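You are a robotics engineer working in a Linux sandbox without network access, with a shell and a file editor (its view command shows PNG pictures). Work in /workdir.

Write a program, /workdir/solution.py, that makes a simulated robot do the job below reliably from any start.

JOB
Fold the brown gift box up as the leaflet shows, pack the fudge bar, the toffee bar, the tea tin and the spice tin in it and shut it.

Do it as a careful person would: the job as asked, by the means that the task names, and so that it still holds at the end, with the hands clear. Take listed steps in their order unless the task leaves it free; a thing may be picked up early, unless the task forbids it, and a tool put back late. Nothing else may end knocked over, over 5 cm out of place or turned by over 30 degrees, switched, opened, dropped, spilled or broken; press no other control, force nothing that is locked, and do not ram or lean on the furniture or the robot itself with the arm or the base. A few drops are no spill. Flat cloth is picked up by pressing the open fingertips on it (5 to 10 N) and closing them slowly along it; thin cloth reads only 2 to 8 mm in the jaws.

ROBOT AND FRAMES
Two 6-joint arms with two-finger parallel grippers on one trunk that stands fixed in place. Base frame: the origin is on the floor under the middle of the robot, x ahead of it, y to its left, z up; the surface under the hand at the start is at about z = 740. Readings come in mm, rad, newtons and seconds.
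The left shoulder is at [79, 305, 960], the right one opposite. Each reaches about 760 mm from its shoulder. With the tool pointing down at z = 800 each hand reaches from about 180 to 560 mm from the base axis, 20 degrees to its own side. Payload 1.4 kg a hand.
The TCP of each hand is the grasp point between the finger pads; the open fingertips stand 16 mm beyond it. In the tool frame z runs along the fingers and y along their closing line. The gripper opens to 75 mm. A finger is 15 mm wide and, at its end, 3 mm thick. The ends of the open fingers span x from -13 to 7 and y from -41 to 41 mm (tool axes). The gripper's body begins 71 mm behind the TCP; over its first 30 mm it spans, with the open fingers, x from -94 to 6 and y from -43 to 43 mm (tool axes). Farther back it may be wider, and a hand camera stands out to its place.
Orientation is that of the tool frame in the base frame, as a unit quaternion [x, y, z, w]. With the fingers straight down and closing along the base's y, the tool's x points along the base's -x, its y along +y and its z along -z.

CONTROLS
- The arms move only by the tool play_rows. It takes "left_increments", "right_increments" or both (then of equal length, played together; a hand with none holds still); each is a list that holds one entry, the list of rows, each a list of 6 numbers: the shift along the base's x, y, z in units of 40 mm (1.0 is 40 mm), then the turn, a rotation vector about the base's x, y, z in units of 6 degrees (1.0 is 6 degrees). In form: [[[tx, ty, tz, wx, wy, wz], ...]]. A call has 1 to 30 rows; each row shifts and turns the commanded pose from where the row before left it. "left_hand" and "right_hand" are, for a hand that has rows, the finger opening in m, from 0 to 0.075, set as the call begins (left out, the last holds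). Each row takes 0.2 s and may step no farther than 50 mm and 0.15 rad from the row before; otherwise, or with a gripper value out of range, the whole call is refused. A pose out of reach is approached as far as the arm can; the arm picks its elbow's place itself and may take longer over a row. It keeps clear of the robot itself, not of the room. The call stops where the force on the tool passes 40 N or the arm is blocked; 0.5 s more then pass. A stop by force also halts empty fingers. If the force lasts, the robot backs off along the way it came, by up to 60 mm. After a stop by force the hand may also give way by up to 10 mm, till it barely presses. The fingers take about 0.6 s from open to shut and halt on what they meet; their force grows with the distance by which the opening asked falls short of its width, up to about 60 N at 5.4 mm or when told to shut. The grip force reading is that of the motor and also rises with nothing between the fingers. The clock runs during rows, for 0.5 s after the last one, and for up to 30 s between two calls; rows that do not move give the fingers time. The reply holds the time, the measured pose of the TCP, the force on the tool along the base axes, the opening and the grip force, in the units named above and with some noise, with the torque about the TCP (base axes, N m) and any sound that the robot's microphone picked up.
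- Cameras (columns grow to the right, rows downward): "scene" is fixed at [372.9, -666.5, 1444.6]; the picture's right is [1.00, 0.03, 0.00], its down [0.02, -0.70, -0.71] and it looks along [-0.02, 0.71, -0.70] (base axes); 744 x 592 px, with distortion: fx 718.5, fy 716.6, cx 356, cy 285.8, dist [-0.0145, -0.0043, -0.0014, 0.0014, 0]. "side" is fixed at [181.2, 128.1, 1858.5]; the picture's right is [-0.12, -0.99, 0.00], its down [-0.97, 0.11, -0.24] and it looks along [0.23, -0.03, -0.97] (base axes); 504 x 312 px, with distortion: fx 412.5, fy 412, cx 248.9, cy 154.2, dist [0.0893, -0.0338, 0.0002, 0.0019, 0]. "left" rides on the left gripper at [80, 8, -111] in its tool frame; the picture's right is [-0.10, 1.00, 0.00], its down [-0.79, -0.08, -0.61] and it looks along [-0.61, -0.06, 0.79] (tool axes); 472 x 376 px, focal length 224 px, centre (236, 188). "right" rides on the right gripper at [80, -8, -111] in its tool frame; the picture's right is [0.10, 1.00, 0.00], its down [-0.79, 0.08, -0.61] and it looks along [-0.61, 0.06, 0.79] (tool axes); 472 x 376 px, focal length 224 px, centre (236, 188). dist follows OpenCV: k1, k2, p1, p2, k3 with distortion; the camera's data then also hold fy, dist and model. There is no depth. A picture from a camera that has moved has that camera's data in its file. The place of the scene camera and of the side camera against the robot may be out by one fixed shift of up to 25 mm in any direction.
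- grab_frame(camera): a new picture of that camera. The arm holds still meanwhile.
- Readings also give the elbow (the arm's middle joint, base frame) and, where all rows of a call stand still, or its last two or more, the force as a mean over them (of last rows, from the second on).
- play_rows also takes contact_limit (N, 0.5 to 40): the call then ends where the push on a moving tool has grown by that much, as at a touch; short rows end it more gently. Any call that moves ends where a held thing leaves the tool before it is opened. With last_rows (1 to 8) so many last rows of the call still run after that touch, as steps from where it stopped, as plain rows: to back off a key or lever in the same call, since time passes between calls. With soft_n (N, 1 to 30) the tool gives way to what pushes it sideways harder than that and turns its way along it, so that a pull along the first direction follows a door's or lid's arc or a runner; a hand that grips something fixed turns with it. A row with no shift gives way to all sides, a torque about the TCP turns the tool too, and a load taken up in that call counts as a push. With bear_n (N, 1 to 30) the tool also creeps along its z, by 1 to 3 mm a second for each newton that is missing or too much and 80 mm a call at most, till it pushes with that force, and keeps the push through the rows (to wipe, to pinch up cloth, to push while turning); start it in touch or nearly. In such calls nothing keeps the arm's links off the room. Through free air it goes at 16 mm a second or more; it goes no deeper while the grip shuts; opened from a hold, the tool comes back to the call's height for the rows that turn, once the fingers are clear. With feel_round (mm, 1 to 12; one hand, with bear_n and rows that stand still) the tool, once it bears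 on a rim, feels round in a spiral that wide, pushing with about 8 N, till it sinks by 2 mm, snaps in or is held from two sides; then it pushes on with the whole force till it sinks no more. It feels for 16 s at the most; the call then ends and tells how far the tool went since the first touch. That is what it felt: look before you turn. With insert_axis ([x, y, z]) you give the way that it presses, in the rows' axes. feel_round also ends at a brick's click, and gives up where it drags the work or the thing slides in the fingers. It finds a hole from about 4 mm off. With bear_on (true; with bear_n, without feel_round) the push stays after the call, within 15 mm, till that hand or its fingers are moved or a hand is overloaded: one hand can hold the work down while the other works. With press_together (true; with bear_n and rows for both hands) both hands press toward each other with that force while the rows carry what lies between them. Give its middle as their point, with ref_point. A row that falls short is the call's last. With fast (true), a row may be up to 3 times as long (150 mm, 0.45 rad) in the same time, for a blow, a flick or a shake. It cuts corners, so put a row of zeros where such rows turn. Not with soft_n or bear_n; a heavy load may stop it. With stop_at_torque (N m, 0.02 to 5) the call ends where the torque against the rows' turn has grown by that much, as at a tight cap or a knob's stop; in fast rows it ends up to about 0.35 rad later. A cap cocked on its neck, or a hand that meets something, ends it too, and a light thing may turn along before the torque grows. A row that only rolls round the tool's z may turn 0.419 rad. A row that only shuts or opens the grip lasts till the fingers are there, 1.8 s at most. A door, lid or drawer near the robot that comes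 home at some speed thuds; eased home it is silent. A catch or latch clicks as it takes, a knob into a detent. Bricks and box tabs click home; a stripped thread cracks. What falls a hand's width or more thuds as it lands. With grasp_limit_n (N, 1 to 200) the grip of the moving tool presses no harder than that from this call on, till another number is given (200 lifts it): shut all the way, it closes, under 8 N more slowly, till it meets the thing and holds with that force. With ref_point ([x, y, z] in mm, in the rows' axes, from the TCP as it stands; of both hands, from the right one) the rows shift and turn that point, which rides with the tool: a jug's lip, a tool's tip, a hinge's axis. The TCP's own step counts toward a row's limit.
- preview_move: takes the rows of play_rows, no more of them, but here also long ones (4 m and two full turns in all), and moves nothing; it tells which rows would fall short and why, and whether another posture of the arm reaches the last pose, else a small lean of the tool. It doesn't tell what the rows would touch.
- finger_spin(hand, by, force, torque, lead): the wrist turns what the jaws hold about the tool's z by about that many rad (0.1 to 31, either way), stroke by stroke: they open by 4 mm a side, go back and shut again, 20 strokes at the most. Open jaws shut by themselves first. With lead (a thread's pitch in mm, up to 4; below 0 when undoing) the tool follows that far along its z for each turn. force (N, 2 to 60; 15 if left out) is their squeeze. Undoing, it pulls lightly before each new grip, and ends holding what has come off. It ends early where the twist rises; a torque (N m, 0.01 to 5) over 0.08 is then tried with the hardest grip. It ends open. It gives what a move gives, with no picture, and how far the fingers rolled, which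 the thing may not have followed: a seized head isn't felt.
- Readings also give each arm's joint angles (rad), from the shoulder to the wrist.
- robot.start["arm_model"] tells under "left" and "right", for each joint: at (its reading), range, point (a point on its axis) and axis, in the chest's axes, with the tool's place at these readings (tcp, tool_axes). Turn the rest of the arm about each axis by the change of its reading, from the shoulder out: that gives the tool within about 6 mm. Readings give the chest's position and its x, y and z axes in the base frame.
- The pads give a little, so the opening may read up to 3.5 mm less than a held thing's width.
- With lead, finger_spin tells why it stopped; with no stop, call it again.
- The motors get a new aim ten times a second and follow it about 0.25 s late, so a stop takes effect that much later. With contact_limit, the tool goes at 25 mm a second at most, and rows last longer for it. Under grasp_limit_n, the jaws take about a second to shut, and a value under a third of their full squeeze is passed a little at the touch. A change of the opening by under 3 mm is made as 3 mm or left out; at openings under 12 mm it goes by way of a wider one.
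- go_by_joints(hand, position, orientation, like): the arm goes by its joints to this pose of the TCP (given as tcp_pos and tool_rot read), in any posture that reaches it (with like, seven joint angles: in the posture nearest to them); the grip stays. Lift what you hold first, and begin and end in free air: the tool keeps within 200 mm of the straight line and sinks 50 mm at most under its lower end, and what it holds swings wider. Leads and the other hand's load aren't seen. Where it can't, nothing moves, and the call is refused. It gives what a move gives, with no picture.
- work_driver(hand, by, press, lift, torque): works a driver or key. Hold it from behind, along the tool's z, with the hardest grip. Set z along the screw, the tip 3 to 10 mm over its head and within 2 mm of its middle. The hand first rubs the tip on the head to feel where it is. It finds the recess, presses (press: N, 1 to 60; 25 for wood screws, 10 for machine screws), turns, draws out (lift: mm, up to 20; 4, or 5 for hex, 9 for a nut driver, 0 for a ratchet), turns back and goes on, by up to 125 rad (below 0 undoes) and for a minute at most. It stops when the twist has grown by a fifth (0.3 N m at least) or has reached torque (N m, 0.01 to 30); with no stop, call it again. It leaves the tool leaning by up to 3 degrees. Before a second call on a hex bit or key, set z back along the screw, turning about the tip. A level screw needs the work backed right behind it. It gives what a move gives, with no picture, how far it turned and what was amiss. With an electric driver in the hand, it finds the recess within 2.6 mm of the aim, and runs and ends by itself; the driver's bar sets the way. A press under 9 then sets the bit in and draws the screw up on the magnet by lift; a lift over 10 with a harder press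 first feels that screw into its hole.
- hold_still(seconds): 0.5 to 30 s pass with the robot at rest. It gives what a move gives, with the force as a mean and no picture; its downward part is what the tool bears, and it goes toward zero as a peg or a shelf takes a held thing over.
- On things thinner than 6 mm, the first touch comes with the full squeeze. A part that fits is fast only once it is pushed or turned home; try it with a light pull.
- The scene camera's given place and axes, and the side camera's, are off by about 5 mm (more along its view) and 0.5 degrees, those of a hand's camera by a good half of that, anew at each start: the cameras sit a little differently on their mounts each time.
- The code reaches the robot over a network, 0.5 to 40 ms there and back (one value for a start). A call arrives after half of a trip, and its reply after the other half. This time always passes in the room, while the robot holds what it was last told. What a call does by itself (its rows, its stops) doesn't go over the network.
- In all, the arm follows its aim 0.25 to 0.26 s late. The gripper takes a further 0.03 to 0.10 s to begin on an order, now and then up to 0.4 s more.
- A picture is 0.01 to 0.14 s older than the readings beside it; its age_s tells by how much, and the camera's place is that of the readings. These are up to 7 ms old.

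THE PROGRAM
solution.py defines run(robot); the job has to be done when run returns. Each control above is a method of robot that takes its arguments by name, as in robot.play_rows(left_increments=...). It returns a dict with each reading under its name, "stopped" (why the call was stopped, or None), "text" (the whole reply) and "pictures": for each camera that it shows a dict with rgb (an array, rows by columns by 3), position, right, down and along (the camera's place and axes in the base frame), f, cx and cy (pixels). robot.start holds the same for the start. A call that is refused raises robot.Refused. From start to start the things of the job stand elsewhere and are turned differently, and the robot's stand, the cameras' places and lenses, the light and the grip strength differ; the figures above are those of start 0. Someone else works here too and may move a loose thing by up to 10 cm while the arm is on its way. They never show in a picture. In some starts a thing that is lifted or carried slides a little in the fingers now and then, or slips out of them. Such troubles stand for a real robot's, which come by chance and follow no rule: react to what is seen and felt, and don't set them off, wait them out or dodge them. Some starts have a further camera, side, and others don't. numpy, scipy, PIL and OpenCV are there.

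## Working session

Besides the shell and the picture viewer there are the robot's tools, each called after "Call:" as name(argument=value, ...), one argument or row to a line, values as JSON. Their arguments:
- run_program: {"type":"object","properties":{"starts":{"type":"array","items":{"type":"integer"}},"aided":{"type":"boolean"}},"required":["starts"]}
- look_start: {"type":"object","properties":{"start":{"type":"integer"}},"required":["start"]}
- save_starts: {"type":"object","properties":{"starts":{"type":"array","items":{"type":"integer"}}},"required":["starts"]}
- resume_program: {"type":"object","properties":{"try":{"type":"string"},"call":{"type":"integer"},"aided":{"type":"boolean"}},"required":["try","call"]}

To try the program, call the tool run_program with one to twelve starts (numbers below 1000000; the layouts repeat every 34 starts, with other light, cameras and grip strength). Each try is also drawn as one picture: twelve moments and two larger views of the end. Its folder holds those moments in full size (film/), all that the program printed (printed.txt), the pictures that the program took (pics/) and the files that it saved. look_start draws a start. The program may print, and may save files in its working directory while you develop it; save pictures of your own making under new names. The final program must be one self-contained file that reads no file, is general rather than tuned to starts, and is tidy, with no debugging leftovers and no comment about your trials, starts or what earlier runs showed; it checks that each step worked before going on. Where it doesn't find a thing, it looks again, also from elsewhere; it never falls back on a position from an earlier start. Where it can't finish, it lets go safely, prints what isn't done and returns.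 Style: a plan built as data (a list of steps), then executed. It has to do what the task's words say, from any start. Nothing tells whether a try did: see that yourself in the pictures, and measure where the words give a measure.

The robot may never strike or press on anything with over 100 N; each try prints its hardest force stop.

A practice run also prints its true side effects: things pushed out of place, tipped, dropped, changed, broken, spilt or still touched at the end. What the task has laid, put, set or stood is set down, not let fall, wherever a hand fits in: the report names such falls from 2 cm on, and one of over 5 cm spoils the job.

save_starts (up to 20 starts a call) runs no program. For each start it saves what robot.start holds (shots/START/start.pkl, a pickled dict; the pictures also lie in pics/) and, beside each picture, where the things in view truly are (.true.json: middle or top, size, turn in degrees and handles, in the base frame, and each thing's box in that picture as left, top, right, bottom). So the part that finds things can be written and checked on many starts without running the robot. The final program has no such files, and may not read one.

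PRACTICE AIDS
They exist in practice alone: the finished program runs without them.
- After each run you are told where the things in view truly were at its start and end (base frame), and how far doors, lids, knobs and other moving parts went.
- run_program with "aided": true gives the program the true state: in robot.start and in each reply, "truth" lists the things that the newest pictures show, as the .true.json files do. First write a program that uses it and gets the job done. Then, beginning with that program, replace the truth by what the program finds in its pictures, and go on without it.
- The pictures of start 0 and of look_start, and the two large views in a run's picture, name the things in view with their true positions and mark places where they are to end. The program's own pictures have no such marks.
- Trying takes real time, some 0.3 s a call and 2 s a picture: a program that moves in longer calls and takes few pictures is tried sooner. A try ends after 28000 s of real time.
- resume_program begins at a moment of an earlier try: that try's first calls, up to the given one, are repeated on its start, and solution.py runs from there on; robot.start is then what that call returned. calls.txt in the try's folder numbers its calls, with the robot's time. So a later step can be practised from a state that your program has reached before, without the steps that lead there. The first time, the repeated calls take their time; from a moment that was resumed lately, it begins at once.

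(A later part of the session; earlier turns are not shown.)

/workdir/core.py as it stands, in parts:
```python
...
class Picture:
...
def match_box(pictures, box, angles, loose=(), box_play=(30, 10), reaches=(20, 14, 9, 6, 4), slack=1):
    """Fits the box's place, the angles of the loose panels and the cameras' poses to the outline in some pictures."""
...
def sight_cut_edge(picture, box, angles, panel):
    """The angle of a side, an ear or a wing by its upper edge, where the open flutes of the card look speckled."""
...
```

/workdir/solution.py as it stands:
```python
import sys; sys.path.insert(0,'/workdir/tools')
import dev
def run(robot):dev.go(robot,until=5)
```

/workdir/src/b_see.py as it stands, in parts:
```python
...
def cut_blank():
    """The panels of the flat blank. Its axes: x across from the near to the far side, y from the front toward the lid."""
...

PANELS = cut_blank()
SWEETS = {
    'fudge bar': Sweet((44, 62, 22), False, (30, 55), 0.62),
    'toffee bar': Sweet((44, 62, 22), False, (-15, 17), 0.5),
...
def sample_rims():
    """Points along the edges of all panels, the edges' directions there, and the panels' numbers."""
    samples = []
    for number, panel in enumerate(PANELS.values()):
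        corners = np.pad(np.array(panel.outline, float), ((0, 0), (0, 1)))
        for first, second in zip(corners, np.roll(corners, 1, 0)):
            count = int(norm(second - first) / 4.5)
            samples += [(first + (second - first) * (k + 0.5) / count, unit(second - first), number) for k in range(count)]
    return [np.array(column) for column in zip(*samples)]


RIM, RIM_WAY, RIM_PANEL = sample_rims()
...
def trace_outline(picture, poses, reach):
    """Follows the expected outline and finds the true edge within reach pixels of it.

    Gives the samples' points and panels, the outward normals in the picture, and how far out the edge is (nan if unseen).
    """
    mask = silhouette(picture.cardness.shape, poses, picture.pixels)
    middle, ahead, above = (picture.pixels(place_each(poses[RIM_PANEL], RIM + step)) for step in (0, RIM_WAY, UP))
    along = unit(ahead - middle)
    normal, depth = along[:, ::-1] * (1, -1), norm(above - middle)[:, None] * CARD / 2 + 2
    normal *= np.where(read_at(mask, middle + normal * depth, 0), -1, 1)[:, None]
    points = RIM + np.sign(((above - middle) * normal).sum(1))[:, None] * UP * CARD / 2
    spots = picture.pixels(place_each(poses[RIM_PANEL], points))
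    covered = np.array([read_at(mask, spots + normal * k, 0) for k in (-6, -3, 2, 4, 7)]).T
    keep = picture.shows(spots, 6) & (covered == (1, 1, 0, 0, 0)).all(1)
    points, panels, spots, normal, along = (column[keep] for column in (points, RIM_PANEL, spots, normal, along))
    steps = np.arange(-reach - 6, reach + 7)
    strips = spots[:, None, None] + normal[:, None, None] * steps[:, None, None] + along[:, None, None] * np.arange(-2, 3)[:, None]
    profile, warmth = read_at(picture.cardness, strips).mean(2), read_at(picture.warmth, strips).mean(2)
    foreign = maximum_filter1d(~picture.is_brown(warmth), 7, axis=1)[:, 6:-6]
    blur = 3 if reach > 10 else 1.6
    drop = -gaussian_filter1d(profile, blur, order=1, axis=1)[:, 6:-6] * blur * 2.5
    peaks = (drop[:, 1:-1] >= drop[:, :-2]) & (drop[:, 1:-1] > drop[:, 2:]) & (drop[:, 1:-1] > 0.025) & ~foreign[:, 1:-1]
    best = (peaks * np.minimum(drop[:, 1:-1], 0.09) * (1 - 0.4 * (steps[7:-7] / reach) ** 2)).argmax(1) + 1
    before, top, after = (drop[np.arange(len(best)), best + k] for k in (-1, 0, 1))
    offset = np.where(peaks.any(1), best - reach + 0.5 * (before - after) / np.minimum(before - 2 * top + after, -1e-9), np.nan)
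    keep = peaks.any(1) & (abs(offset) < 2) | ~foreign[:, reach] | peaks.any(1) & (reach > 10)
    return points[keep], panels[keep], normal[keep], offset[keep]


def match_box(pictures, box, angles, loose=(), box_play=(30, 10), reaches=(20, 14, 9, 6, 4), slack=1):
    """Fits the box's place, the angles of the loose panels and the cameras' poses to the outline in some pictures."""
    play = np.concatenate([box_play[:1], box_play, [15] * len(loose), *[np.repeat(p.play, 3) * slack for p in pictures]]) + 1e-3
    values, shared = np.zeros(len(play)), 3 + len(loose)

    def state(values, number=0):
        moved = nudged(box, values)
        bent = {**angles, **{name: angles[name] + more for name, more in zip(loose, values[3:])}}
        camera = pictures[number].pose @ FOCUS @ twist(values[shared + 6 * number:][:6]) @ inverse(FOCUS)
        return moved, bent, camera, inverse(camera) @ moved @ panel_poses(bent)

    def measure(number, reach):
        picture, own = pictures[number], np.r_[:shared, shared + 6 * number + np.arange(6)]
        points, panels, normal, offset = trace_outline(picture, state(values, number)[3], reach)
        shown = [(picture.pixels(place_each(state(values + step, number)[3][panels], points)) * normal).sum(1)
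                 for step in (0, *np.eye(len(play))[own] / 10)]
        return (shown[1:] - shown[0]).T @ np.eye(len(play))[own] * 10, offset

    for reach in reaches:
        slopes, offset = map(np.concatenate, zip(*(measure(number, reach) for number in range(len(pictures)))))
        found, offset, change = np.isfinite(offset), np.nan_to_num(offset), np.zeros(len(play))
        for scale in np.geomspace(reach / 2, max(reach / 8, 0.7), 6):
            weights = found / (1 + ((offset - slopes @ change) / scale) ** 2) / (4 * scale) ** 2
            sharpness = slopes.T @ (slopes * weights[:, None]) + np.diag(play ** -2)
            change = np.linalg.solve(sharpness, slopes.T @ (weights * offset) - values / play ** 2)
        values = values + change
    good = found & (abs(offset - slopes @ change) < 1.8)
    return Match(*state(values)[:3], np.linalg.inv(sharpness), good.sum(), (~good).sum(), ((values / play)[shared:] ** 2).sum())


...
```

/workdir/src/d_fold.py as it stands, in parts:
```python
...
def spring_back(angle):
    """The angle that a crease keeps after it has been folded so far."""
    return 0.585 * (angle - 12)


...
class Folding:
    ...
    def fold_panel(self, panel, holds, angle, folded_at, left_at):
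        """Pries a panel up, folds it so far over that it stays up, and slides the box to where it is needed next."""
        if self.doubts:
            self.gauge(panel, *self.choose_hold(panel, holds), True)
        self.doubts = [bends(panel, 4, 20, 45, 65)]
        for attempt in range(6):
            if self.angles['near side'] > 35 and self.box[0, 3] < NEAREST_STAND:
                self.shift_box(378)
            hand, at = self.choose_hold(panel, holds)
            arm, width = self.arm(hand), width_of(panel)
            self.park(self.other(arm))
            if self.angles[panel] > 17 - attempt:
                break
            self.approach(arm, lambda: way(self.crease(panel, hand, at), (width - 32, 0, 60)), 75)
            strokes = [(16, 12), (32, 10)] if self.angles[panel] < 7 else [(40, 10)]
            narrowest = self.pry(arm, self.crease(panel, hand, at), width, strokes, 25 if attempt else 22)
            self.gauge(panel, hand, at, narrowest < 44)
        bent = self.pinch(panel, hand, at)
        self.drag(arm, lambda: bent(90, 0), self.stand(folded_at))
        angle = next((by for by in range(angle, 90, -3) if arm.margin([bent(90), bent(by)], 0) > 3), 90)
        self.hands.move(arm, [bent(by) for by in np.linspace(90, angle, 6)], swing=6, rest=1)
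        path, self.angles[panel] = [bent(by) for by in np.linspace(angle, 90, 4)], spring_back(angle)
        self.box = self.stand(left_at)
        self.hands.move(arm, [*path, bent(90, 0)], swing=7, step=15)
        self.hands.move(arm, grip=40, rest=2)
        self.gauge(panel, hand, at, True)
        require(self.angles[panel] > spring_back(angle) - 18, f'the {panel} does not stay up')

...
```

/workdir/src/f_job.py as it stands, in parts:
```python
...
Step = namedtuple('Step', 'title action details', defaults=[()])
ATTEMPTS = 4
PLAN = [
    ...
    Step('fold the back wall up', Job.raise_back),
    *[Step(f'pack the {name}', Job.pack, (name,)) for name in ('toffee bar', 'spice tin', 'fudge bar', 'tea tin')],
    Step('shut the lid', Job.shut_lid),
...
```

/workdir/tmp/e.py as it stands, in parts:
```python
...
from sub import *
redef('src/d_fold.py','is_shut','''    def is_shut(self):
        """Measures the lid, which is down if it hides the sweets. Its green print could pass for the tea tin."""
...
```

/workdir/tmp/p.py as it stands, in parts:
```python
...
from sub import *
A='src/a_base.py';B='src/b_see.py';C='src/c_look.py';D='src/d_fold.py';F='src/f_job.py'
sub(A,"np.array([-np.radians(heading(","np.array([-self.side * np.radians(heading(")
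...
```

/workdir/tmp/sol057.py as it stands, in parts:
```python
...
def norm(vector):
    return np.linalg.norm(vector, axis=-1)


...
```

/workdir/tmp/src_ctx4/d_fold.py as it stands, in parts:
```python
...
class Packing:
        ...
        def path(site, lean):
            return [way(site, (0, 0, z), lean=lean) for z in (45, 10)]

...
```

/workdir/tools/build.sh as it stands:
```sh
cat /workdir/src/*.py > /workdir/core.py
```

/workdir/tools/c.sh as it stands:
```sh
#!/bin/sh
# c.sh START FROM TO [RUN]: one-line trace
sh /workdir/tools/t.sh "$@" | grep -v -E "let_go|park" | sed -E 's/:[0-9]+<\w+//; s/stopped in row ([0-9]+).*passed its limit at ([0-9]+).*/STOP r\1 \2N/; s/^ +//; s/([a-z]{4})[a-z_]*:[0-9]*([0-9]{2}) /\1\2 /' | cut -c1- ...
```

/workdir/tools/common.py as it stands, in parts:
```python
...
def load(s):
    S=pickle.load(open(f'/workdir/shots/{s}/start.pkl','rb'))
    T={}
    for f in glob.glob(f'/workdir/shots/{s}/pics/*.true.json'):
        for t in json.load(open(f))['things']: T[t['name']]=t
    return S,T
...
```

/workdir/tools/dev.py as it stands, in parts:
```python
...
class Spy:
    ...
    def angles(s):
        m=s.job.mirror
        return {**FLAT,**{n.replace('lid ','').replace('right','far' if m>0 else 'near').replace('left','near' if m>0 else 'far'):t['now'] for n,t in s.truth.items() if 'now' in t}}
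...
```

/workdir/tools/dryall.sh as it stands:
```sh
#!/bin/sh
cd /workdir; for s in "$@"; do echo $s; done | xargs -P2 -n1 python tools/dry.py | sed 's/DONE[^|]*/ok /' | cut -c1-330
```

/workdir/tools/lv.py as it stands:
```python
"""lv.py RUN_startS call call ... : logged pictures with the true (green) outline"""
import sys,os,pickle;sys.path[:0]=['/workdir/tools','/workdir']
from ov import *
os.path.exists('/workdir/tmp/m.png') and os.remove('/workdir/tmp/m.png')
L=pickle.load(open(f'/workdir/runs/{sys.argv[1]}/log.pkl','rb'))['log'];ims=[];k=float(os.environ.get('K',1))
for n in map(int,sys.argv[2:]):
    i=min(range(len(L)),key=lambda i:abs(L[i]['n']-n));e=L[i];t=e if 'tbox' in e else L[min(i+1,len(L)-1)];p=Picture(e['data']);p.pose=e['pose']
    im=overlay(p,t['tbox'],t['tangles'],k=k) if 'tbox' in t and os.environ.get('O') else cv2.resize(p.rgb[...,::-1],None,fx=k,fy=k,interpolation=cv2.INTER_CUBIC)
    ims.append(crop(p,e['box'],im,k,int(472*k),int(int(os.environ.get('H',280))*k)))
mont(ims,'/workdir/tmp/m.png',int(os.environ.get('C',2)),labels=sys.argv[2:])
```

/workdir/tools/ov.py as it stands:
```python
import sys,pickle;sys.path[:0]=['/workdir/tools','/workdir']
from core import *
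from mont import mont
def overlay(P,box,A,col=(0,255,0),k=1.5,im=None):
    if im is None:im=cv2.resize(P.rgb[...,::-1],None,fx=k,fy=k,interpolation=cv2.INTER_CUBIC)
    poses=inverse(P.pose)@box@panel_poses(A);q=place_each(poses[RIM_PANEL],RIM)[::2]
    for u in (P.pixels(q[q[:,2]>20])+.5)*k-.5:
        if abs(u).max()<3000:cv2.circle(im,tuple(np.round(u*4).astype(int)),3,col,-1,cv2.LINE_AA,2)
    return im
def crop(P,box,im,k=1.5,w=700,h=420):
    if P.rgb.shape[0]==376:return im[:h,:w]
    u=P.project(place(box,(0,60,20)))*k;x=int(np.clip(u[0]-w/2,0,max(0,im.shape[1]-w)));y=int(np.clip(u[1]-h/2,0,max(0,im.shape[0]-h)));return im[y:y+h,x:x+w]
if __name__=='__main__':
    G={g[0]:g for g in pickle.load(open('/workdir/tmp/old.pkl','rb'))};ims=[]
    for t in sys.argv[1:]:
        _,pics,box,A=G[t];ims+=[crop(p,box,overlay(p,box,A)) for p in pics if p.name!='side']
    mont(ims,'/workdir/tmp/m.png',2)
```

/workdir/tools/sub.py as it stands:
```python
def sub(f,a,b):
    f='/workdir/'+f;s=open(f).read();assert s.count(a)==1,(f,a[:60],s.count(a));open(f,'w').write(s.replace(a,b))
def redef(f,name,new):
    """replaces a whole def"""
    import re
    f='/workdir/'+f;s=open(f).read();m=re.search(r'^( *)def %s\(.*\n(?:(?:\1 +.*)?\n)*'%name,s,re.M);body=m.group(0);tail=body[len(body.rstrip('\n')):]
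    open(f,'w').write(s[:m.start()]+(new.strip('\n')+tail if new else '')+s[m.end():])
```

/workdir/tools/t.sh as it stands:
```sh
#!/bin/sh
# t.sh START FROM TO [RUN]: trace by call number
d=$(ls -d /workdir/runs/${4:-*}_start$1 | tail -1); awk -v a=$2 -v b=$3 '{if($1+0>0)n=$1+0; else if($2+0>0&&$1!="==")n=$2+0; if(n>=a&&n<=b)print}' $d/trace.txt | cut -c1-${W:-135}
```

View /workdir/tmp/m.png

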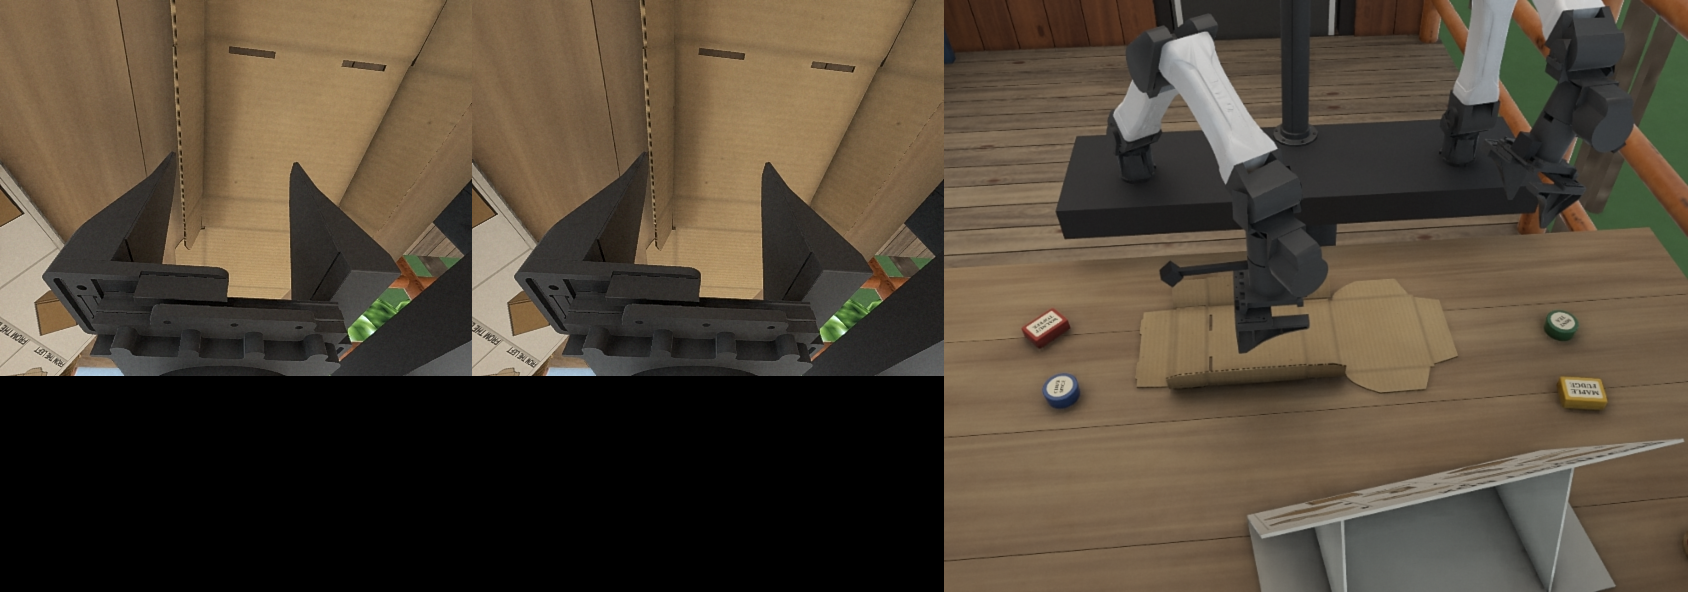

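Call:
run_program(
  starts=[210,204],
  aided=true,
)

```text
start 210: the program ran to its end; ended at 386 s after 260 calls; force stops 0; side effects: none; picture: runs/058_start210/film.png
truly, at the start (base frame, mm): brown gift box middle [408.0, -57.0, 741.0], turned -20.0 degrees; fudge bar middle [543.0, 381.0, 751.0], turned -100.0 degrees; brown gift box inside top [408.0, -55.0, 743.0], turned -20.0 degrees; toffee bar middle [337.0, -446.0, 751.0], turned -46.0 degrees; tea tin middle [266.0, 134.0, 751.0], turned -132.0 degrees; spice tin middle [412.0, -334.0, 751.0], turned -167.0 degrees; brown gift box wall top middle [363.0, -183.0, 741.0], turned to -0.0 degrees (shut 90.0, open 0.0); brown gift box inner wall middle [353.0, -210.0, 741.0], turned to -0.0 degrees (shut 90.0, open 0.0); brown gift box front wall middle [373.0, -156.0, 741.0], turned to -0.0 degrees (shut 90.0, open 0.0); brown gift box left back ear middle [340.0, 78.0, 741.0], turned to 0.0 degrees (shut 90.0, open 0.0); brown gift box left side middle [305.0, -20.0, 741.0], turned to -0.0 degrees (shut 90.0, open 0.0); brown gift box left front ear middle [269.0, -119.0, 741.0], turned to -0.0 degrees (shut 90.0, open 0.0); brown gift box right front ear middle [476.0, -193.0, 741.0], turned to -0.0 degrees (shut 90.0, open 0.0); brown gift box left lid wing middle [384.0, 172.0, 741.0], turned to 0.0 degrees (shut 90.0, open 0.0); brown gift box back wall middle [443.0, 42.0, 741.0], turned to -0.0 degrees (shut 90.0, open 0.0); brown gift box right side middle [511.0, -94.0, 741.0], turned to -0.0 degrees (shut 90.0, open 0.0)
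truly, at the end (base frame, mm): brown gift box middle [385.0, -102.0, 742.0], turned 0.0 degrees; fudge bar middle [543.0, 381.0, 751.0], turned -100.0 degrees; brown gift box inside top [385.0, -101.0, 743.0], turned 0.0 degrees; toffee bar middle [337.0, -446.0, 751.0], turned -46.0 degrees; tea tin middle [407.0, 400.0, 751.0], turned -59.0 degrees; spice tin middle [469.0, -398.0, 751.0], turned -171.0 degrees; brown gift box inner wall middle [385.0, -264.0, 743.0], turned to -0.0 degrees (shut 90.0, open 0.0); brown gift box left front ear middle [286.0, -208.0, 762.0], turned to 0.0 degrees (shut 90.0, open 0.0); brown gift box wall top middle [385.0, -236.0, 742.0], turned to -0.0 degrees (shut 90.0, open 0.0); brown gift box front wall middle [385.0, -207.0, 742.0], turned to 0.9 degrees (shut 90.0, open 0.0); brown gift box lid flap middle [384.0, 197.0, 742.0], turned to 0.1 degrees (shut 90.0, open 0.0); brown gift box right front ear middle [476.0, -207.0, 766.0], turned to -1.1 degrees (shut 90.0, open 0.0); brown gift box left side middle [285.0, -103.0, 762.0], turned to 53.1 degrees (shut 90.0, open 0.0); brown gift box left lid wing middle [285.0, 105.0, 742.0], turned to 0.8 degrees (shut 90.0, open 0.0); brown gift box lid middle [384.0, 102.0, 741.0], turned to 0.1 degrees (shut 90.0, open 0.0); brown gift box right side middle [475.0, -102.0, 766.0], turned to 75.9 degrees (shut 90.0, open 0.0)
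truly, parts that move: brown gift box wall top turns from 90 (shut) to 0 (open) degrees: -0 at the start, -0 to -0 on the way, -0 at the end; brown gift box inner wall turns from 90 (shut) to 0 (open) degrees: -0 at the start, -0 to -0 on the way, -0 at the end; brown gift box front wall turns from 90 (shut) to 0 (open) degrees: -0 at the start, -0 to 1 on the way, 0.9 at the end; brown gift box left back ear turns from 90 (shut) to 0 (open) degrees: 0 at the start, 0 to 0 on the way, 0 at the end; brown gift box left side turns from 90 (shut) to 0 (open) degrees: -0 at the start, -0 to 108.4 on the way, 53.1 at the end; brown gift box left front ear turns from 90 (shut) to 0 (open) degrees: -0 at the start, -0 to -0 on the way, 0 at the end; brown gift box right front ear turns from 90 (shut) to 0 (open) degrees: -0 at the start, -3.8 to 0.2 on the way, -1.1 at the end; brown gift box left lid wing turns from 90 (shut) to 0 (open) degrees: 0 at the start, 0 to 0.8 on the way, 0.8 at the end

start 204: the program ran to its end; ended at 390 s after 251 calls; force stops 2, the hardest at 40 N; side effects: none; picture: runs/058_start204/film.png
truly, at the start (base frame, mm): brown gift box middle [383.0, 165.0, 741.0], turned -34.0 degrees; fudge bar middle [574.0, 563.0, 751.0], turned -112.0 degrees; brown gift box inside top [384.0, 167.0, 743.0], turned -34.0 degrees; toffee bar middle [362.0, -268.0, 751.0], turned 152.0 degrees; tea tin middle [342.0, 511.0, 751.0], turned 132.0 degrees; spice tin middle [546.0, -61.0, 751.0], turned 29.0 degrees; brown gift box inner wall middle [291.0, 31.0, 741.0], turned to -0.0 degrees (shut 90.0, open 0.0); brown gift box wall top middle [307.0, 55.0, 741.0], turned to -0.0 degrees (shut 90.0, open 0.0); brown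 gift box front wall middle [324.0, 79.0, 741.0], turned to -0.0 degrees (shut 90.0, open 0.0); brown gift box right front ear middle [414.0, 17.0, 741.0], turned to -0.0 degrees (shut 90.0, open 0.0); brown gift box left front ear middle [233.0, 140.0, 741.0], turned to -0.0 degrees (shut 90.0, open 0.0); brown gift box left side middle [292.0, 227.0, 741.0], turned to -0.0 degrees (shut 90.0, open 0.0); brown gift box left back ear middle [351.0, 313.0, 741.0], turned to 0.0 degrees (shut 90.0, open 0.0); brown gift box right side middle [473.0, 103.0, 741.0], turned to -0.0 degrees (shut 90.0, open 0.0); brown gift box back wall middle [442.0, 252.0, 741.0], turned to -0.0 degrees (shut 90.0, open 0.0); brown gift box left lid wing middle [418.0, 392.0, 741.0], turned to 0.0 degrees (shut 90.0, open 0.0)
truly, at the end (base frame, mm): brown gift box middle [384.0, -102.0, 742.0], turned 0.0 degrees; fudge bar middle [574.0, 563.0, 751.0], turned -112.0 degrees; brown gift box inside top [384.0, -100.0, 743.0], turned 0.0 degrees; toffee bar middle [366.0, -519.0, 751.0], turned 145.0 degrees; tea tin middle [342.0, 511.0, 751.0], turned 132.0 degrees; spice tin middle [428.0, -402.0, 751.0], turned -16.0 degrees; brown gift box right side middle [476.0, -102.0, 766.0], turned to 71.8 degrees (shut 90.0, open 0.0); brown gift box right front ear middle [477.0, -207.0, 766.0], turned to -1.0 degrees (shut 90.0, open 0.0); brown gift box front wall middle [385.0, -207.0, 742.0], turned to 0.0 degrees (shut 90.0, open 0.0); brown gift box right back ear middle [476.0, 3.0, 766.0], turned to -1.0 degrees (shut 90.0, open 0.0); brown gift box wall top middle [385.0, -236.0, 742.0], turned to 0.0 degrees (shut 90.0, open 0.0); brown gift box back wall middle [384.0, 3.0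, 742.0], turned to -0.0 degrees (shut 90.0, open 0.0); brown gift box left side middle [287.0, -102.0, 763.0], turned to 57.7 degrees (shut 90.0, open 0.0); brown gift box inner wall middle [385.0, -264.0, 742.0], turned to -0.0 degrees (shut 90.0, open 0.0); brown gift box left front ear middle [287.0, -207.0, 763.0], turned to -0.0 degrees (shut 90.0, open 0.0); brown gift box left back ear middle [286.0, 2.0, 763.0], turned to 0.0 degrees (shut 90.0, open 0.0)
truly, parts that move: brown gift box inner wall turns from 90 (shut) to 0 (open) degrees: -0 at the start, -0 to -0 on the way, -0 at the end; brown gift box wall top turns from 90 (shut) to 0 (open) degrees: -0 at the start, -0 to -0 on the way, 0 at the end; brown gift box front wall turns from 90 (shut) to 0 (open) degrees: -0 at the start, -0 to 0.4 on the way, 0 at the end; brown gift box right front ear turns from 90 (shut) to 0 (open) degrees: -0 at the start, -4.3 to 0.1 on the way, -1 at the end; brown gift box left front ear turns from 90 (shut) to 0 (open) degrees: -0 at the start, -0 to -0 on the way, -0 at the end; brown gift box left side turns from 90 (shut) to 0 (open) degrees: -0 at the start, -0 to 113.2 on the way, 57.7 at the end; brown gift box left back ear turns from 90 (shut) to 0 (open) degrees: 0 at the start, 0 to 0 on the way, 0 at the end; brown gift box right side turns from 90 (shut) to 0 (open) degrees: -0 at the start, -0 to 139.2 on the way, 71.8 at the end
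```

```bash
cd /workdir && cut -c1-170 runs/058_start210/sum.txt; cut -c1-260 runs/058_start204/sum.txt; grep "look" runs/058_start210/trace.txt | tail -22 | cut -c1-90
```

```text
gauge -1,0,0 mirror 1.0 0,0,-1,5,-1,-1 0,0,0,2,-1,0
== 0 find box 0-36 t74
== 1 find sweets 37-38 t86
== 2 make room 39-63 t124
== 3 fold near side up 64-116 t190 ns:55
   look 170 gauge:1005 err 2,1,0 fs 53/72 VISION
!! 170 fold the far side up: the far side does not stay up
   look 180 inspect:774<take_sto err 1,-1,0 fs 53/72 VISION
   look 183 gauge:1005 err 2,0,0 fs 53/72 VISION
   look 198 gauge:1005 err 1,1,0 fs 53/73 VISION
!! 198 fold the far side up: the far side does not stay up
   look 208 inspect:774<take_sto err -1,-1,0 fs 52/73 VISION
   look 211 gauge:1005 err 0,1,0 fs 53/73 VISION
   look 226 gauge:1005 err 2,0,0 fs 53/76 VISION
!! 226 fold the far side up: the far side does not stay up
   look 236 inspect:774<take_sto err 2,-2,0 fs 52/76 VISION
   look 239 gauge:1005 err 2,0,0 fs 53/76 VISION
   look 254 gauge:1005 err 2,0,0 fs 53/76 VISION
!! 254 fold the far side up: the far side does not stay up
== 4 fold far side up 117-260 t386 fs:76
gauge -1,0,0 mirror 1.0 0,0,0,1,1,-3 -1,0,-1,-1,-2,-1
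== 0 find box 0-35 t71
== 1 find sweets 36-41 t92
== 2 make room 42-66 t129
137 pinch:910 l e-6,2,9 F0,0,1 w31 B:(416,79,-29,0) ns:34 stopped in row 1 (left hand): the force on the tool passed its limit at 40 N (the readings are from after the stop); the commanded pose is now the mea
!! 139 fold the near side up: the left hand was held up
162 pinch:910 l e5,-4,16 F0,0,3 w2 B:(419,75,-28,0) ns:76 stopped in row 1 (left hand): the force on the tool passed its limit at 40 N (the readings are from after the stop); the commanded pose is now the mea
!! 164 fold the near side up: the left hand was held up
== 3 fold near side up 67-196 t314 ns:59
== 4 fold far side up 197-251 t390 fs:72
   look 116 gauge:1005 err -2,0,0 ns 56/55
   look 121 approach:859<fold_pan err 2,0,0
   look 139 gauge:1005 err 3,1,0 fs 15/19
   look 142 approach:859<fold_pan err 2,0,0
   look 155 gauge:1005 err 1,1,0 fs 23/26
   look 158 approach:859<pinch err 0,0,0
   look 170 gauge:1005 err 2,1,0 fs 53/72 VISION
178 overlook:770 r e3,0,2 F-4,-2,0 w0 
   look 180 inspect:774<take_sto err 1,-1,0 fs 53/72 VISION
   look 183 gauge:1005 err 2,0,0 fs 53/72 VISION
   look 186 approach:859<pinch err 2,0,0
   look 198 gauge:1005 err 1,1,0 fs 53/73 VISION
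206 overlook:770 r e0,2,0 F-2,-2,0 w0 
   look 208 inspect:774<take_sto err -1,-1,0 fs 52/73 VISION
   look 211 gauge:1005 err 0,1,0 fs 53/73 VISION
   look 214 approach:859<pinch err 1,1,0
   look 226 gauge:1005 err 2,0,0 fs 53/76 VISION
234 overlook:770 r e0,-1,-2 F-6,-3,0 w0 
   look 236 inspect:774<take_sto err 2,-2,0 fs 52/76 VISION
   look 239 gauge:1005 err 2,0,0 fs 53/76 VISION
   look 242 approach:859<pinch err 3,0,0
   look 254 gauge:1005 err 2,0,0 fs 53/76 VISION
```

```bash
cd /workdir && export OMP_NUM_THREADS=1; sed -n 910p core.py; sh tools/c.sh 204 67 175 058; cat > tmp/e3.py <<'EOF'
import sys,pickle;sys.path[:0]=['tools','.']
from core import *
L=pickle.load(open('runs/058_start210/log.pkl','rb'))['log']
for i,e in enumerate(L):
  if e['n'] in (170,180,254):
    P=[]
    for x in L[i-1],e:
        p=Picture(x['data']);p.pose,p.play=x['pose'],x['play'];P.append(p)
    for ps in P,P[:1],P[1:]:
      o=[]
      for a in 45,55,65,70,75,82:
        m=match_box(ps,e['tbox'],{**e['angles'],'far side':a},['far side','near side'],(3,1),(14,9,6,4),4)
        o.append(f"{a}>{m.angles['far side']:.0f}:{m.seen}-{m.missed}-{3*m.strain:.0f}")
      print(e['n'],*o)
    print('cut',sight_cut_edge(P[0],e['tbox'],e['angles'],'far side'))
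EOF
python tmp/e3.py; O=1 K=1.4 H=260 python tools/lv.py 058_start210 169 170
```

```text
        move(arm, [astride(tilt, 0, share) for share in (1, 1, 0.8, 0.4, 0)], grip=0, rest=2)
69 draw50 l e-1,1,0 F-1,0,3 w0 |70 draw51 l e-1,2,-4 F0,1,-2 w0 B:(390,96,-30,0)|71 draw55 l e0,3,-2 F-3,2,-2 w0 |look 73 draw56 err 1,0,1|74 approach l e-1,-1,-2 F0,-1,2 w75 |look 76 approach err 2,0,1|77 pry:885 l e-2,-1,0 F0,-1,2 w75 |78 pry:886 l e-2,0,1 F0,-2,5 w75 |79 stro76 l e-2,-1,0 F-1,0,24 w75 |80 stro77 l e-3,-1,1 F-9,5,22 w66 |81 stro81 l e2,-4,0 F-1,0,14 w42 |82 stro83 l e-4,0,3 F1,-1,20 w69 |83 stro76 l e-3,0,2 F-1,-1,20 w75 |84 stro77 l e-1,-2,1 F-4,3,19 w58 |85 stro81 l e4,-5,-1 F-4,1,17 w27 |86 stro83 l e-7,0,3 F1,0,18 w69 |87 pry:890 l e-4,3,2 F0,0,0 w75 |88 gaug04 l e-1,2,0 F-3,1,-1 w75 |look 90 gaug05 err 2,0,0 ns 1/0|91 gaug04 l e1,2,1 F-8,4,0 w75 |look 93 gaug05 err 2,0,0 ns 1/0|94 approach l e1,-1,1 F-1,0,2 w75 |look 96 approach err 3,-1,0|97 pry:885 l e0,0,-1 F0,0,2 w75 |98 pry:886 l e-1,1,0 F0,-1,5 w75 |99 stro76 l e-2,1,-1 F-1,1,27 w75 |100 stro77 l e-2,0,1 F-8,4,26 w66 |101 stro81 l e-6,3,2 F-8,4,23 w65 ns:15|102 stro81 l e-2,0,0 F-3,3,21 w48 ns:6|103 stro83 l e-5,2,3 F1,-1,22 w69 |104 stro76 l e-4,2,1 F-1,-1,24 w75 |105 stro77 l e-1,1,1 F-6,3,24 w62 |106 stro81 l e-8,4,2 F-6,4,23 w59 ns:21|107 stro81 l e-11,5,4 F-6,3,23 w56 ns:30|108 stro81 l e-14,6,5 F-5,4,22 w50 B:(392,93,-30,0) ns:35|109 stro81 l e-18,8,8 F-5,4,22 w47 ns:42|110 stro83 l e-15,7,7 F2,-1,20 w69 ns:17|111 pry:890 l e-6,5,2 F2,-1,3 w75 B:(396,92,-30,0)|112 gaug04 l e0,1,1 F-1,1,0 w75 |look 114 gaug05 err 2,0,0 ns 13/17|115 approach l e2,1,0 F0,-1,2 w75 |look 117 approach err 3,0,0|118 pry:885 l e0,0,-1 F-2,1,2 w75 |119 pry:886 l e-1,0,0 F0,0,6 w75 |120 stro76 l e-1,0,0 F1,-1,26 w75 |121 stro77 l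 e1,-1,2 F-7,3,26 w64 |122 stro81 l e-6,2,2 F-3,3,21 w58 ns:33|123 stro81 l e-11,5,4 F-5,2,23 w55 ns:42|124 stro81 l e-13,6,5 F-3,4,22 w49 B:(399,90,-30,0) ns:50|125 stro81 l e-17,8,8 F-6,3,21 w46 ns:57|126 stro81 l e-18,8,11 F-8,5,24 w45 ns:65|127 stro83 l e-15,6,9 F3,-2,21 w69 ns:30|128 pry:890 l e-7,3,2 F2,-3,-1 w74 B:(403,88,-30,0)|129 gaug04 l e0,0,0 F-7,5,-1 w74 |look 131 gaug05 err 1,0,0 ns 25/30|132 approach l e-3,-2,-3 F2,0,1 w74 |look 134 approach err 2,-3,0|135 pinc08 l e-3,0,-3 F-1,3,2 w74 |136 pinc09 l e-5,1,-3 F-2,1,2 w74 |137 pinc10 l e-6,2,9 F0,0,1 w31 B:(416,79,-29,0) ns:34 STOP r1 40N|!! 139 fold the near side up: the left hand was held up|spot 146 fud -3,-1 tof 5,3 tea -2,-4 spi 6,0|147 over70 r e0,0,3 F-8,-8,-2 w0 |look 149 inspect err 1,-2,1 ns 30/34|151 gaug04 l e3,-1,1 F-3,2,1 w74 |look 153 gaug05 err 2,-2,1 ns 30/34|154 gaug04 l e-2,0,2 F-9,4,-1 w74 |look 156 gaug05 err 0,0,1 ns 29/34|157 approach l e0,0,0 F0,1,2 w74 |look 159 approach err 2,-2,1|160 pinc08 l e0,-1,1 F1,1,2 w74 |161 pinc09 l e-2,1,-1 F0,0,3 w74 |162 pinc10 l e5,-4,16 F0,0,3 w2 B:(419,75,-28,0) ns:76 STOP r1 40N|!! 164 fold the near side up: the left hand was held up|spot 171 fud -3,-1 tof 5,3 tea -2,-4 spi 6,0|172 over70 r e-2,1,2 F-4,-6,-2 w0 |look 174 inspect err 1,-2,1 ns 36/41|

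170 45>53:431-97-1 55>53:430-101-1 65>71:372-51-1 70>72:373-49-1 75>72:372-51-1 82>72:372-51-2
170 45>46:44-54-1 55>70:72-28-1 65>71:71-27-1 70>71:73-27-1 75>72:73-27-1 82>72:74-26-1
170 45>53:385-47-0 55>53:385-46-0 65>65:300-27-0 70>69:300-25-0 75>74:298-26-0 82>81:297-28-0
cut 70
180 45>53:517-80-1 55>70:455-30-1 65>71:455-31-1 70>71:455-32-1 75>71:455-31-1 82>72:456-29-1
180 45>70:120-20-1 55>70:119-21-1 65>71:119-23-1 70>71:119-24-1 75>71:121-22-1 82>71:120-22-1
180 45>53:431-23-0 55>53:433-21-0 65>67:337-6-0 70>71:335-7-0 75>76:333-7-0 82>82:334-7-0
cut 70
254 45>53:464-65-1 55>53:464-65-1 65>74:394-26-1 70>74:394-25-1 75>75:396-24-1 82>75:395-25-1
254 45>43:47-49-0 55>47:51-44-0 65>74:81-18-0 70>74:81-18-0 75>74:82-17-0 82>75:83-16-0
254 45>53:421-12-0 55>53:421-12-0 65>61:318-9-0 70>67:315-8-0 75>72:314-8-0 82>78:312-9-0
cut 75
```

View /workdir/tmp/m.png

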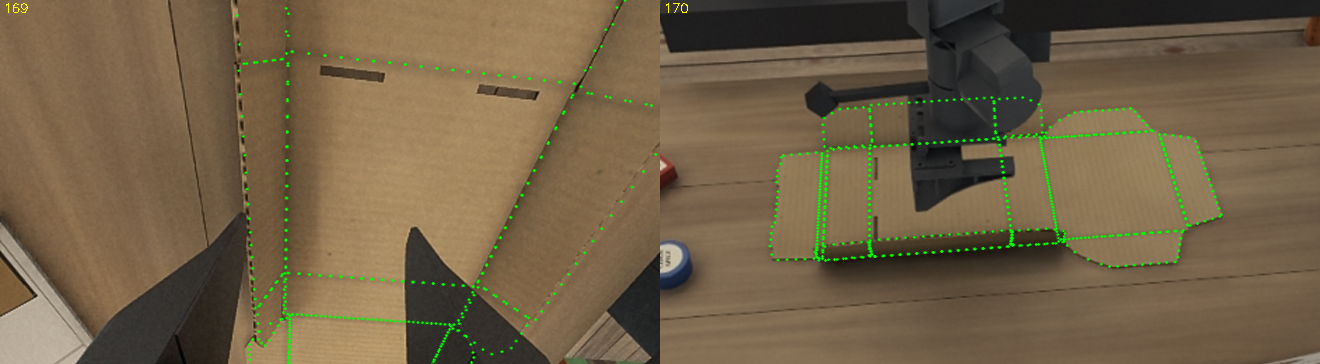

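```bash
cd /workdir && nproc && export OMP_NUM_THREADS=1; R=$(ls -d runs/05[1-4]_* runs/058_* | xargs -n1 basename); echo $R | wc -w; time (echo $R | tr ' ' '\n' | xargs -P 8 -n1 python tools/relook.py > tmp/rl_old.txt 2>&1); sort tmp/rl_old.txt | cut -c1-200
```

```text
2
34
Still running in the background as job /tmp/bash_jobs.1000/c4738958eb42 (pid 12016).
```

```bash
cd /workdir && cat > tmp/e1.py <<'EOF'
import sys;sys.path.insert(0,'tools')
from sub import *
f='src/b_see.py'
sub(f,"""    points, panels, spots, normal, along = (column[keep] for column in (points, RIM_PANEL, spots, normal, along))
""","""    points, panels, spots, normal, along, pitch = (each[keep] for each in (points, RIM_PANEL, spots, normal, along, norm(ahead - middle)))
""")
sub(f,"""    return points[keep], panels[keep], normal[keep], offset[keep]
""","""    lengthwise, crosswise = (abs(axis @ spots.T - (axis * spots).sum(1)[:, None]) for axis in (along, normal))
    layers = (np.maximum(1 - lengthwise / (RIM_PITCH * pitch[:, None] + 0.01), 0) * (crosswise < 4)).sum(1)
    return points[keep], panels[keep], normal[keep], offset[keep], np.minimum(2 / layers, 1)[keep]
""")
sub(f,"""    Gives the samples' points and panels, the outward normals in the picture, and how far out the edge is (nan if unseen).
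""","""    Gives the samples' points and panels, the outward normals in the picture, how far out the edge is (nan if unseen),
    and each sample's worth, which is less where several edges lie in one line of sight.
""")
sub(f,"points, panels, normal, offset = trace_outline","points, panels, normal, offset, worth = trace_outline")
sub(f,"[own] * 10, offset\n","[own] * 10, offset, worth\n")
sub(f,"slopes, offset = map(","slopes, offset, worth = map(")
sub(f,"good.sum(), (~good).sum(),","worth @ good, worth @ ~good,")
sub(f,"int(norm(second - first) / 4.5)","int(norm(second - first) / RIM_PITCH)")
sub(f,"PANELS = cut_blank()\n","PANELS = cut_blank()\nRIM_PITCH = 4.5\n")
sub('src/d_fold.py',"self.angles[panel] > spring_back(angle) - 18,","self.angles[panel] > min(spring_back(angle) - 18, 45),")
sub('src/f_job.py',"ATTEMPTS = 4","ATTEMPTS = 6")
EOF
python tmp/e1.py; cat tmp/rl_old.txt | wc -l
```

```text
10
```

```bash
cd /workdir && sort tmp/rl_old.txt | cut -c1-200 | sed 's/_start/_/'; sh tools/build.sh; export OMP_NUM_THREADS=1; python tmp/e3.py | sed -E 's/\.[0-9]+//g'; R=$(ls -d runs/05[1-4]_* runs/058_* | xargs -n1 basename); (echo $R | tr ' ' '\n' | nohup xargs -P 2 -n1 python tools/relook.py > tmp/rl_new.txt 2>&1 &) 
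```

```text
051_38 | 63 | [1.7 2.8] | [1.4 3.9] | 246 0,-1,-1 fs 9/72 
051_49 | 60 | [3.5 4.5] | [1.3 3.3] | 118 6,0,0 ns 11/12  | 163 8,-3,1 ns 55/54  | 261 7,0,1  
051_51 | 57 | [1.6 3.1] | [1.4 3.8] | 452 3,-1,1  the box does not look as it should
051_55 | 57 | [1.9 4.5] | [ 2.1 72.1] | 114 10,-6,0 ns 19/21  | 212 7,-3,0   | 316 2,5,0 FW 55/90 wt 7/80 iw 0/99  | 319 2,3,0 FW 54/90 wt 7/80 iw 0/99  | 354 1,4,-1 FW 54/90 wt 12/78 iw 9/101  |
051_60 | 15 | [1.5 3.1] | [ 1.2 15.4] | 178 1,0,0 ns 31/60 
051_62 | 59 | [1.6 2.7] | [1.2 4.3] | 574 3,1,0 lid 49/95  | 614 1,1,0 lid 65/95 the box does not look as it should
052_63 | 53 | [2.8 4.1] | [1.2 4. ] | 89 -5,-4,0 ns 2/0  | 518 3,0,0 BW 12/-0 
052_68 | 57 | [3.4 4.8] | [1.3 3.7] | 597 7,1,-1 lid 65/65 
052_69 | 59 | [1.9 3. ] | [1.1 3.1] | 115 8,-2,0 ns 18/19 
052_70 | 49 | [1.9 2.8] | [1.  3.1]
052_71 | 61 | [1.7 2.5] | [1.2 7.4] | 365 2,-1,-1 FW 88/90 wt 90/76 iw 90/103  | 368 2,1,-1 FW 88/90 wt 90/76 iw 90/103  | 371 1,0,0 FW 87/90 wt 90/76 iw 90/103 
052_94 | 55 | [1.6 2.8] | [1.1 3.9] | 110 3,-2,0 ns 13/29 
053_107 | 53 | [1.3 2.4] | [0.8 3.6]
053_109 | 54 | [1.7 2.9] | [1.4 4.8] | 165 7,0,0   | 300 2,-2,0 FW 90/90 wt 90/70 iw 90/109  | 303 1,-4,1 FW 53/90 wt 4/70 iw 8/109 
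053_110 | 53 | [2.2 3.5] | [1.3 3.2]
053_111 | 51 | [1.8 3.1] | [ 1.  12.8] | 303 2,0,0 FW 90/90 wt 90/76 iw 90/103  | 306 1,1,0 FW 89/90 wt 90/76 iw 90/103  | 309 2,-1,0 FW 64/90 wt 55/76 iw 47/103 
053_112 | 48 | [2.  3.7] | [0.8 3. ] | 212 -7,1,0  
053_113 | 53 | [1.2 2.1] | [0.6 2.5]
053_114 | 23 | [  1.  193.5] | [1.3 2.6] | 206 164,-103,156 fs 16/15 the box does not look as it should | 209 164,-103,156 fs 16/15 the box does not look as it should | 219 164,-103,155 fs 16/15 
053_116 | 50 | [1.2 2.5] | [1.  2.8]
054_114 | 58 | [1.7 3.2] | [1.3 3.3]
054_118 | 57 | [1.8 3. ] | [1.6 3.8] | 214 6,-1,0   | 603 0,1,-1 BW 50/70 lid 37/39  | 617 0,0,-1 BW 50/70 lid 37/39 
054_120 | 54 | [2.9 4.2] | [1.1 3.6]
054_121 | 62 | [1.2 2.4] | [ 1.3 11.7] | 440 -1,0,0 flap 8/73  | 454 -1,0,0 flap 2/74  | 473 0,0,0 flap 3/76  | 491 0,0,0 flap 2/76  | 509 -1,0,1 flap 1/77 
054_122 | 50 | [1.4 2.5] | [1.2 3. ]
054_124 | 54 | [1.9 3.2] | [1.1 3.8]
054_126 | 50 | [1.3 2.7] | [1.1 3.2] | 563 1,0,-1 BW 26/32 lid 11/-0 
054_127 | 48 | [1.6 2.7] | [1.  2.1]
054_129 | 58 | [1.4 3.1] | [0.9 3.2] | 96 3,-8,0 ns 8/10 
054_132 | 54 | [1.2 2.2] | [0.8 2.4]
054_133 | 48 | [1.4 3.2] | [0.9 3.4]
054_135 | 48 | [1.3 2.1] | [1.1 2.5]
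058_204 | 24 | [2.8 4.3] | [4.2 5.1]
058_210 | 24 | [1.7 3.1] | [19.  23.2] | 170 2,1,0 fs 53/72  | 180 1,-1,0 fs 53/72  | 183 2,0,0 fs 53/72  | 198 1,1,0 fs 53/73  | 208 -1,-1,0 fs 52/73  | 211 0,1,0 fs 53/73  | 226 2,0,0 fs 53/76 
170 45>53:376-84-1 55>53:374-88-1 65>71:371-50-1 70>72:372-48-1 75>72:371-50-1 82>72:370-50-2
170 45>46:43-54-1 55>70:71-28-1 65>71:71-27-1 70>71:72-27-1 75>72:71-27-1 82>72:72-26-1
170 45>53:331-33-0 55>53:332-32-0 65>65:298-26-0 70>69:299-24-0 75>74:297-25-0 82>81:295-27-0
cut 70
180 45>53:454-75-1 55>70:454-29-1 65>71:454-30-1 70>71:454-30-1 75>71:454-30-1 82>72:455-28-1
180 45>70:120-20-1 55>70:119-21-1 65>71:119-23-1 70>71:119-23-1 75>71:121-22-1 82>71:120-22-1
180 45>53:368-18-0 55>53:369-17-0 65>67:336-5-0 70>71:334-6-0 75>76:332-6-0 82>82:333-6-0
cut 70
254 45>53:399-61-1 55>53:399-61-1 65>74:393-25-1 70>74:393-24-1 75>75:394-23-1 82>75:393-24-1
254 45>43:46-49-0 55>47:50-44-0 65>74:80-17-0 70>74:79-18-0 75>74:80-17-0 82>75:81-16-0
254 45>53:357-8-0 55>53:357-8-0 65>61:316-8-0 70>67:314-7-0 75>72:313-7-0 82>78:311-8-0
cut 75
```

```bash
cd /workdir && grep -v "^==" runs/054_start121/sum.txt | cut -c1-150; grep "look" runs/054_start121/trace.txt | awk '$2>405 && $2<515' | cut -c1-80; grep "look" runs/051_start38/trace.txt | awk '$2>235 && $2<255' | cut -c1-80; grep -h '!!' runs/05[2-4]_*/sum.txt | cut -d' ' -f3- | sort | uniq -c | sort -rn
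```

```text
gauge -1,0,0 mirror -1.0 0,-1,0,2,-2,2 0,0,0,-2,-1,-4
79 stroke:872 r e-14,5,11 F1,1,0 w54 ns:10 stopped in row 3 (right hand): the force on the tool passed its limit at 40 N (the readings are from after 
146 stroke:872 l e22,-8,9 F2,-1,2 w56 B:(386,96,-1,0) fs:8 stopped in row 3 (left hand): the force on the tool passed its limit at 40 N (the readings 
   look 440 gauge:994 err -1,0,0 flap 8/73 VISION
   look 454 gauge:994 err -1,0,0 flap 3/74 VISION
   look 473 gauge:994 err -1,0,0 flap 1/76 VISION
   look 491 gauge:994 err 0,0,0 flap 2/76 VISION
   look 509 gauge:994 err -1,-1,1 flap -0/77 VISION
DONE fw:94
   look 406 approach:853<fold_pan err 0,0,0
   look 424 gauge:994 err 0,-1,0 flap 16/21
   look 427 approach:853<fold_pan err 0,1,0
   look 440 gauge:994 err -1,0,0 flap 8/73 VISION
   look 443 approach:853<fold_pan err 0,-1,0
   look 454 gauge:994 err -1,0,0 flap 3/74 VISION
   look 457 approach:853<fold_pan err -1,2,0
   look 473 gauge:994 err -1,0,0 flap 1/76 VISION
   look 476 approach:853<fold_pan err 0,-1,0
   look 491 gauge:994 err 0,0,0 flap 2/76 VISION
   look 494 approach:853<fold_pan err 0,0,0
   look 509 gauge:994 err -1,-1,1 flap -0/77 VISION
   look 512 approach:853<pinch err 0,-1,1
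   look 246 check:957 err 0,-1,-1 fs 22/72 VISION
      4 fold the back wall up: the left hand cannot reach
      4 fold the back wall up: the box does not look as it should
      3 pack the toffee bar: the toffee bar cannot be reached
      3 fold the far side up: the box does not look as it should
      2 pack the toffee bar: the toffee bar is not between the fingers
      2 lock the front wall: the left hand was held up
      2 fold the far side up: the far side is not between the fingers
      1 square the wings: the right hand was held up
      1 square the wings: the left hand was held up
      1 shut the lid: the lid does not stay shut
      1 pack the tea tin: the tea tin is not between the fingers
      1 pack the fudge bar: the fudge bar is not between the fingers
      1 lock the front wall: the right hand was held up
      1 fold the near wing: the left hand was held up
      1 fold the near side up: the near side is not between the fingers
      1 fold the near side up: the left hand was held up
      1 fold the back wall up: the back wall does not stay up
```

```bash
cd /workdir && python - <<'EOF'
import sys;sys.path.insert(0,'tools')
from sub import *
sub('src/f_job.py',"for name in ('toffee bar', 'spice tin', 'fudge bar', 'tea tin')],","for name in SWEETS],")
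EOF
sleep 570; wc -l tmp/rl_new.txt
```

```text
15 tmp/rl_new.txt
```

```bash
cd /workdir && for i in $(seq 57); do pgrep -f tools/relook.p[y] >/dev/null || break; sleep 10; done; wc -l tmp/rl_new.txt
```

```text
30 tmp/rl_new.txt
```

```bash
cd /workdir && for i in $(seq 30); do [ $(wc -l < tmp/rl_new.txt) -ge 34 ] && break; sleep 10; done; python - <<'EOF'
def rd(f):return {l.split(' | ')[0]:[x.strip() for x in l.split(' | ')[2:]] for l in open(f)}
a,b=rd('tmp/rl_old.txt'),rd('tmp/rl_new.txt')
for k in sorted(a):
    A={x.split()[0]:x for x in a[k][2:]};B={x.split()[0]:x for x in b[k][2:]}
    gone=[A[n] for n in A if n not in B];new=[B[n] for n in B if n not in A]
    if gone or new:print(k,a[k][0],b[k][0],'GONE',gone[:3],'NEW',new)
EOF
```

```text
051_start55 [1.9 4.5] [1.8 3. ] GONE ['316 2,5,0 FW 55/90 wt 7/80 iw 0/99', '319 2,3,0 FW 54/90 wt 7/80 iw 0/99'] NEW []
054_start118 [1.8 3. ] [1.8 3. ] GONE ['214 6,-1,0'] NEW []
058_start210 [1.7 3.1] [1.7 3.2] GONE ['170 2,1,0 fs 53/72', '180 1,-1,0 fs 53/72', '183 2,0,0 fs 53/72'] NEW []
```

```bash
cd /workdir && sh tools/build.sh && export OMP_NUM_THREADS=1 && sh tools/dryall.sh 10 11 2>&1 | tail -5; cp core.py solution.py
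```

```text
10 | 126
11 | 147
```

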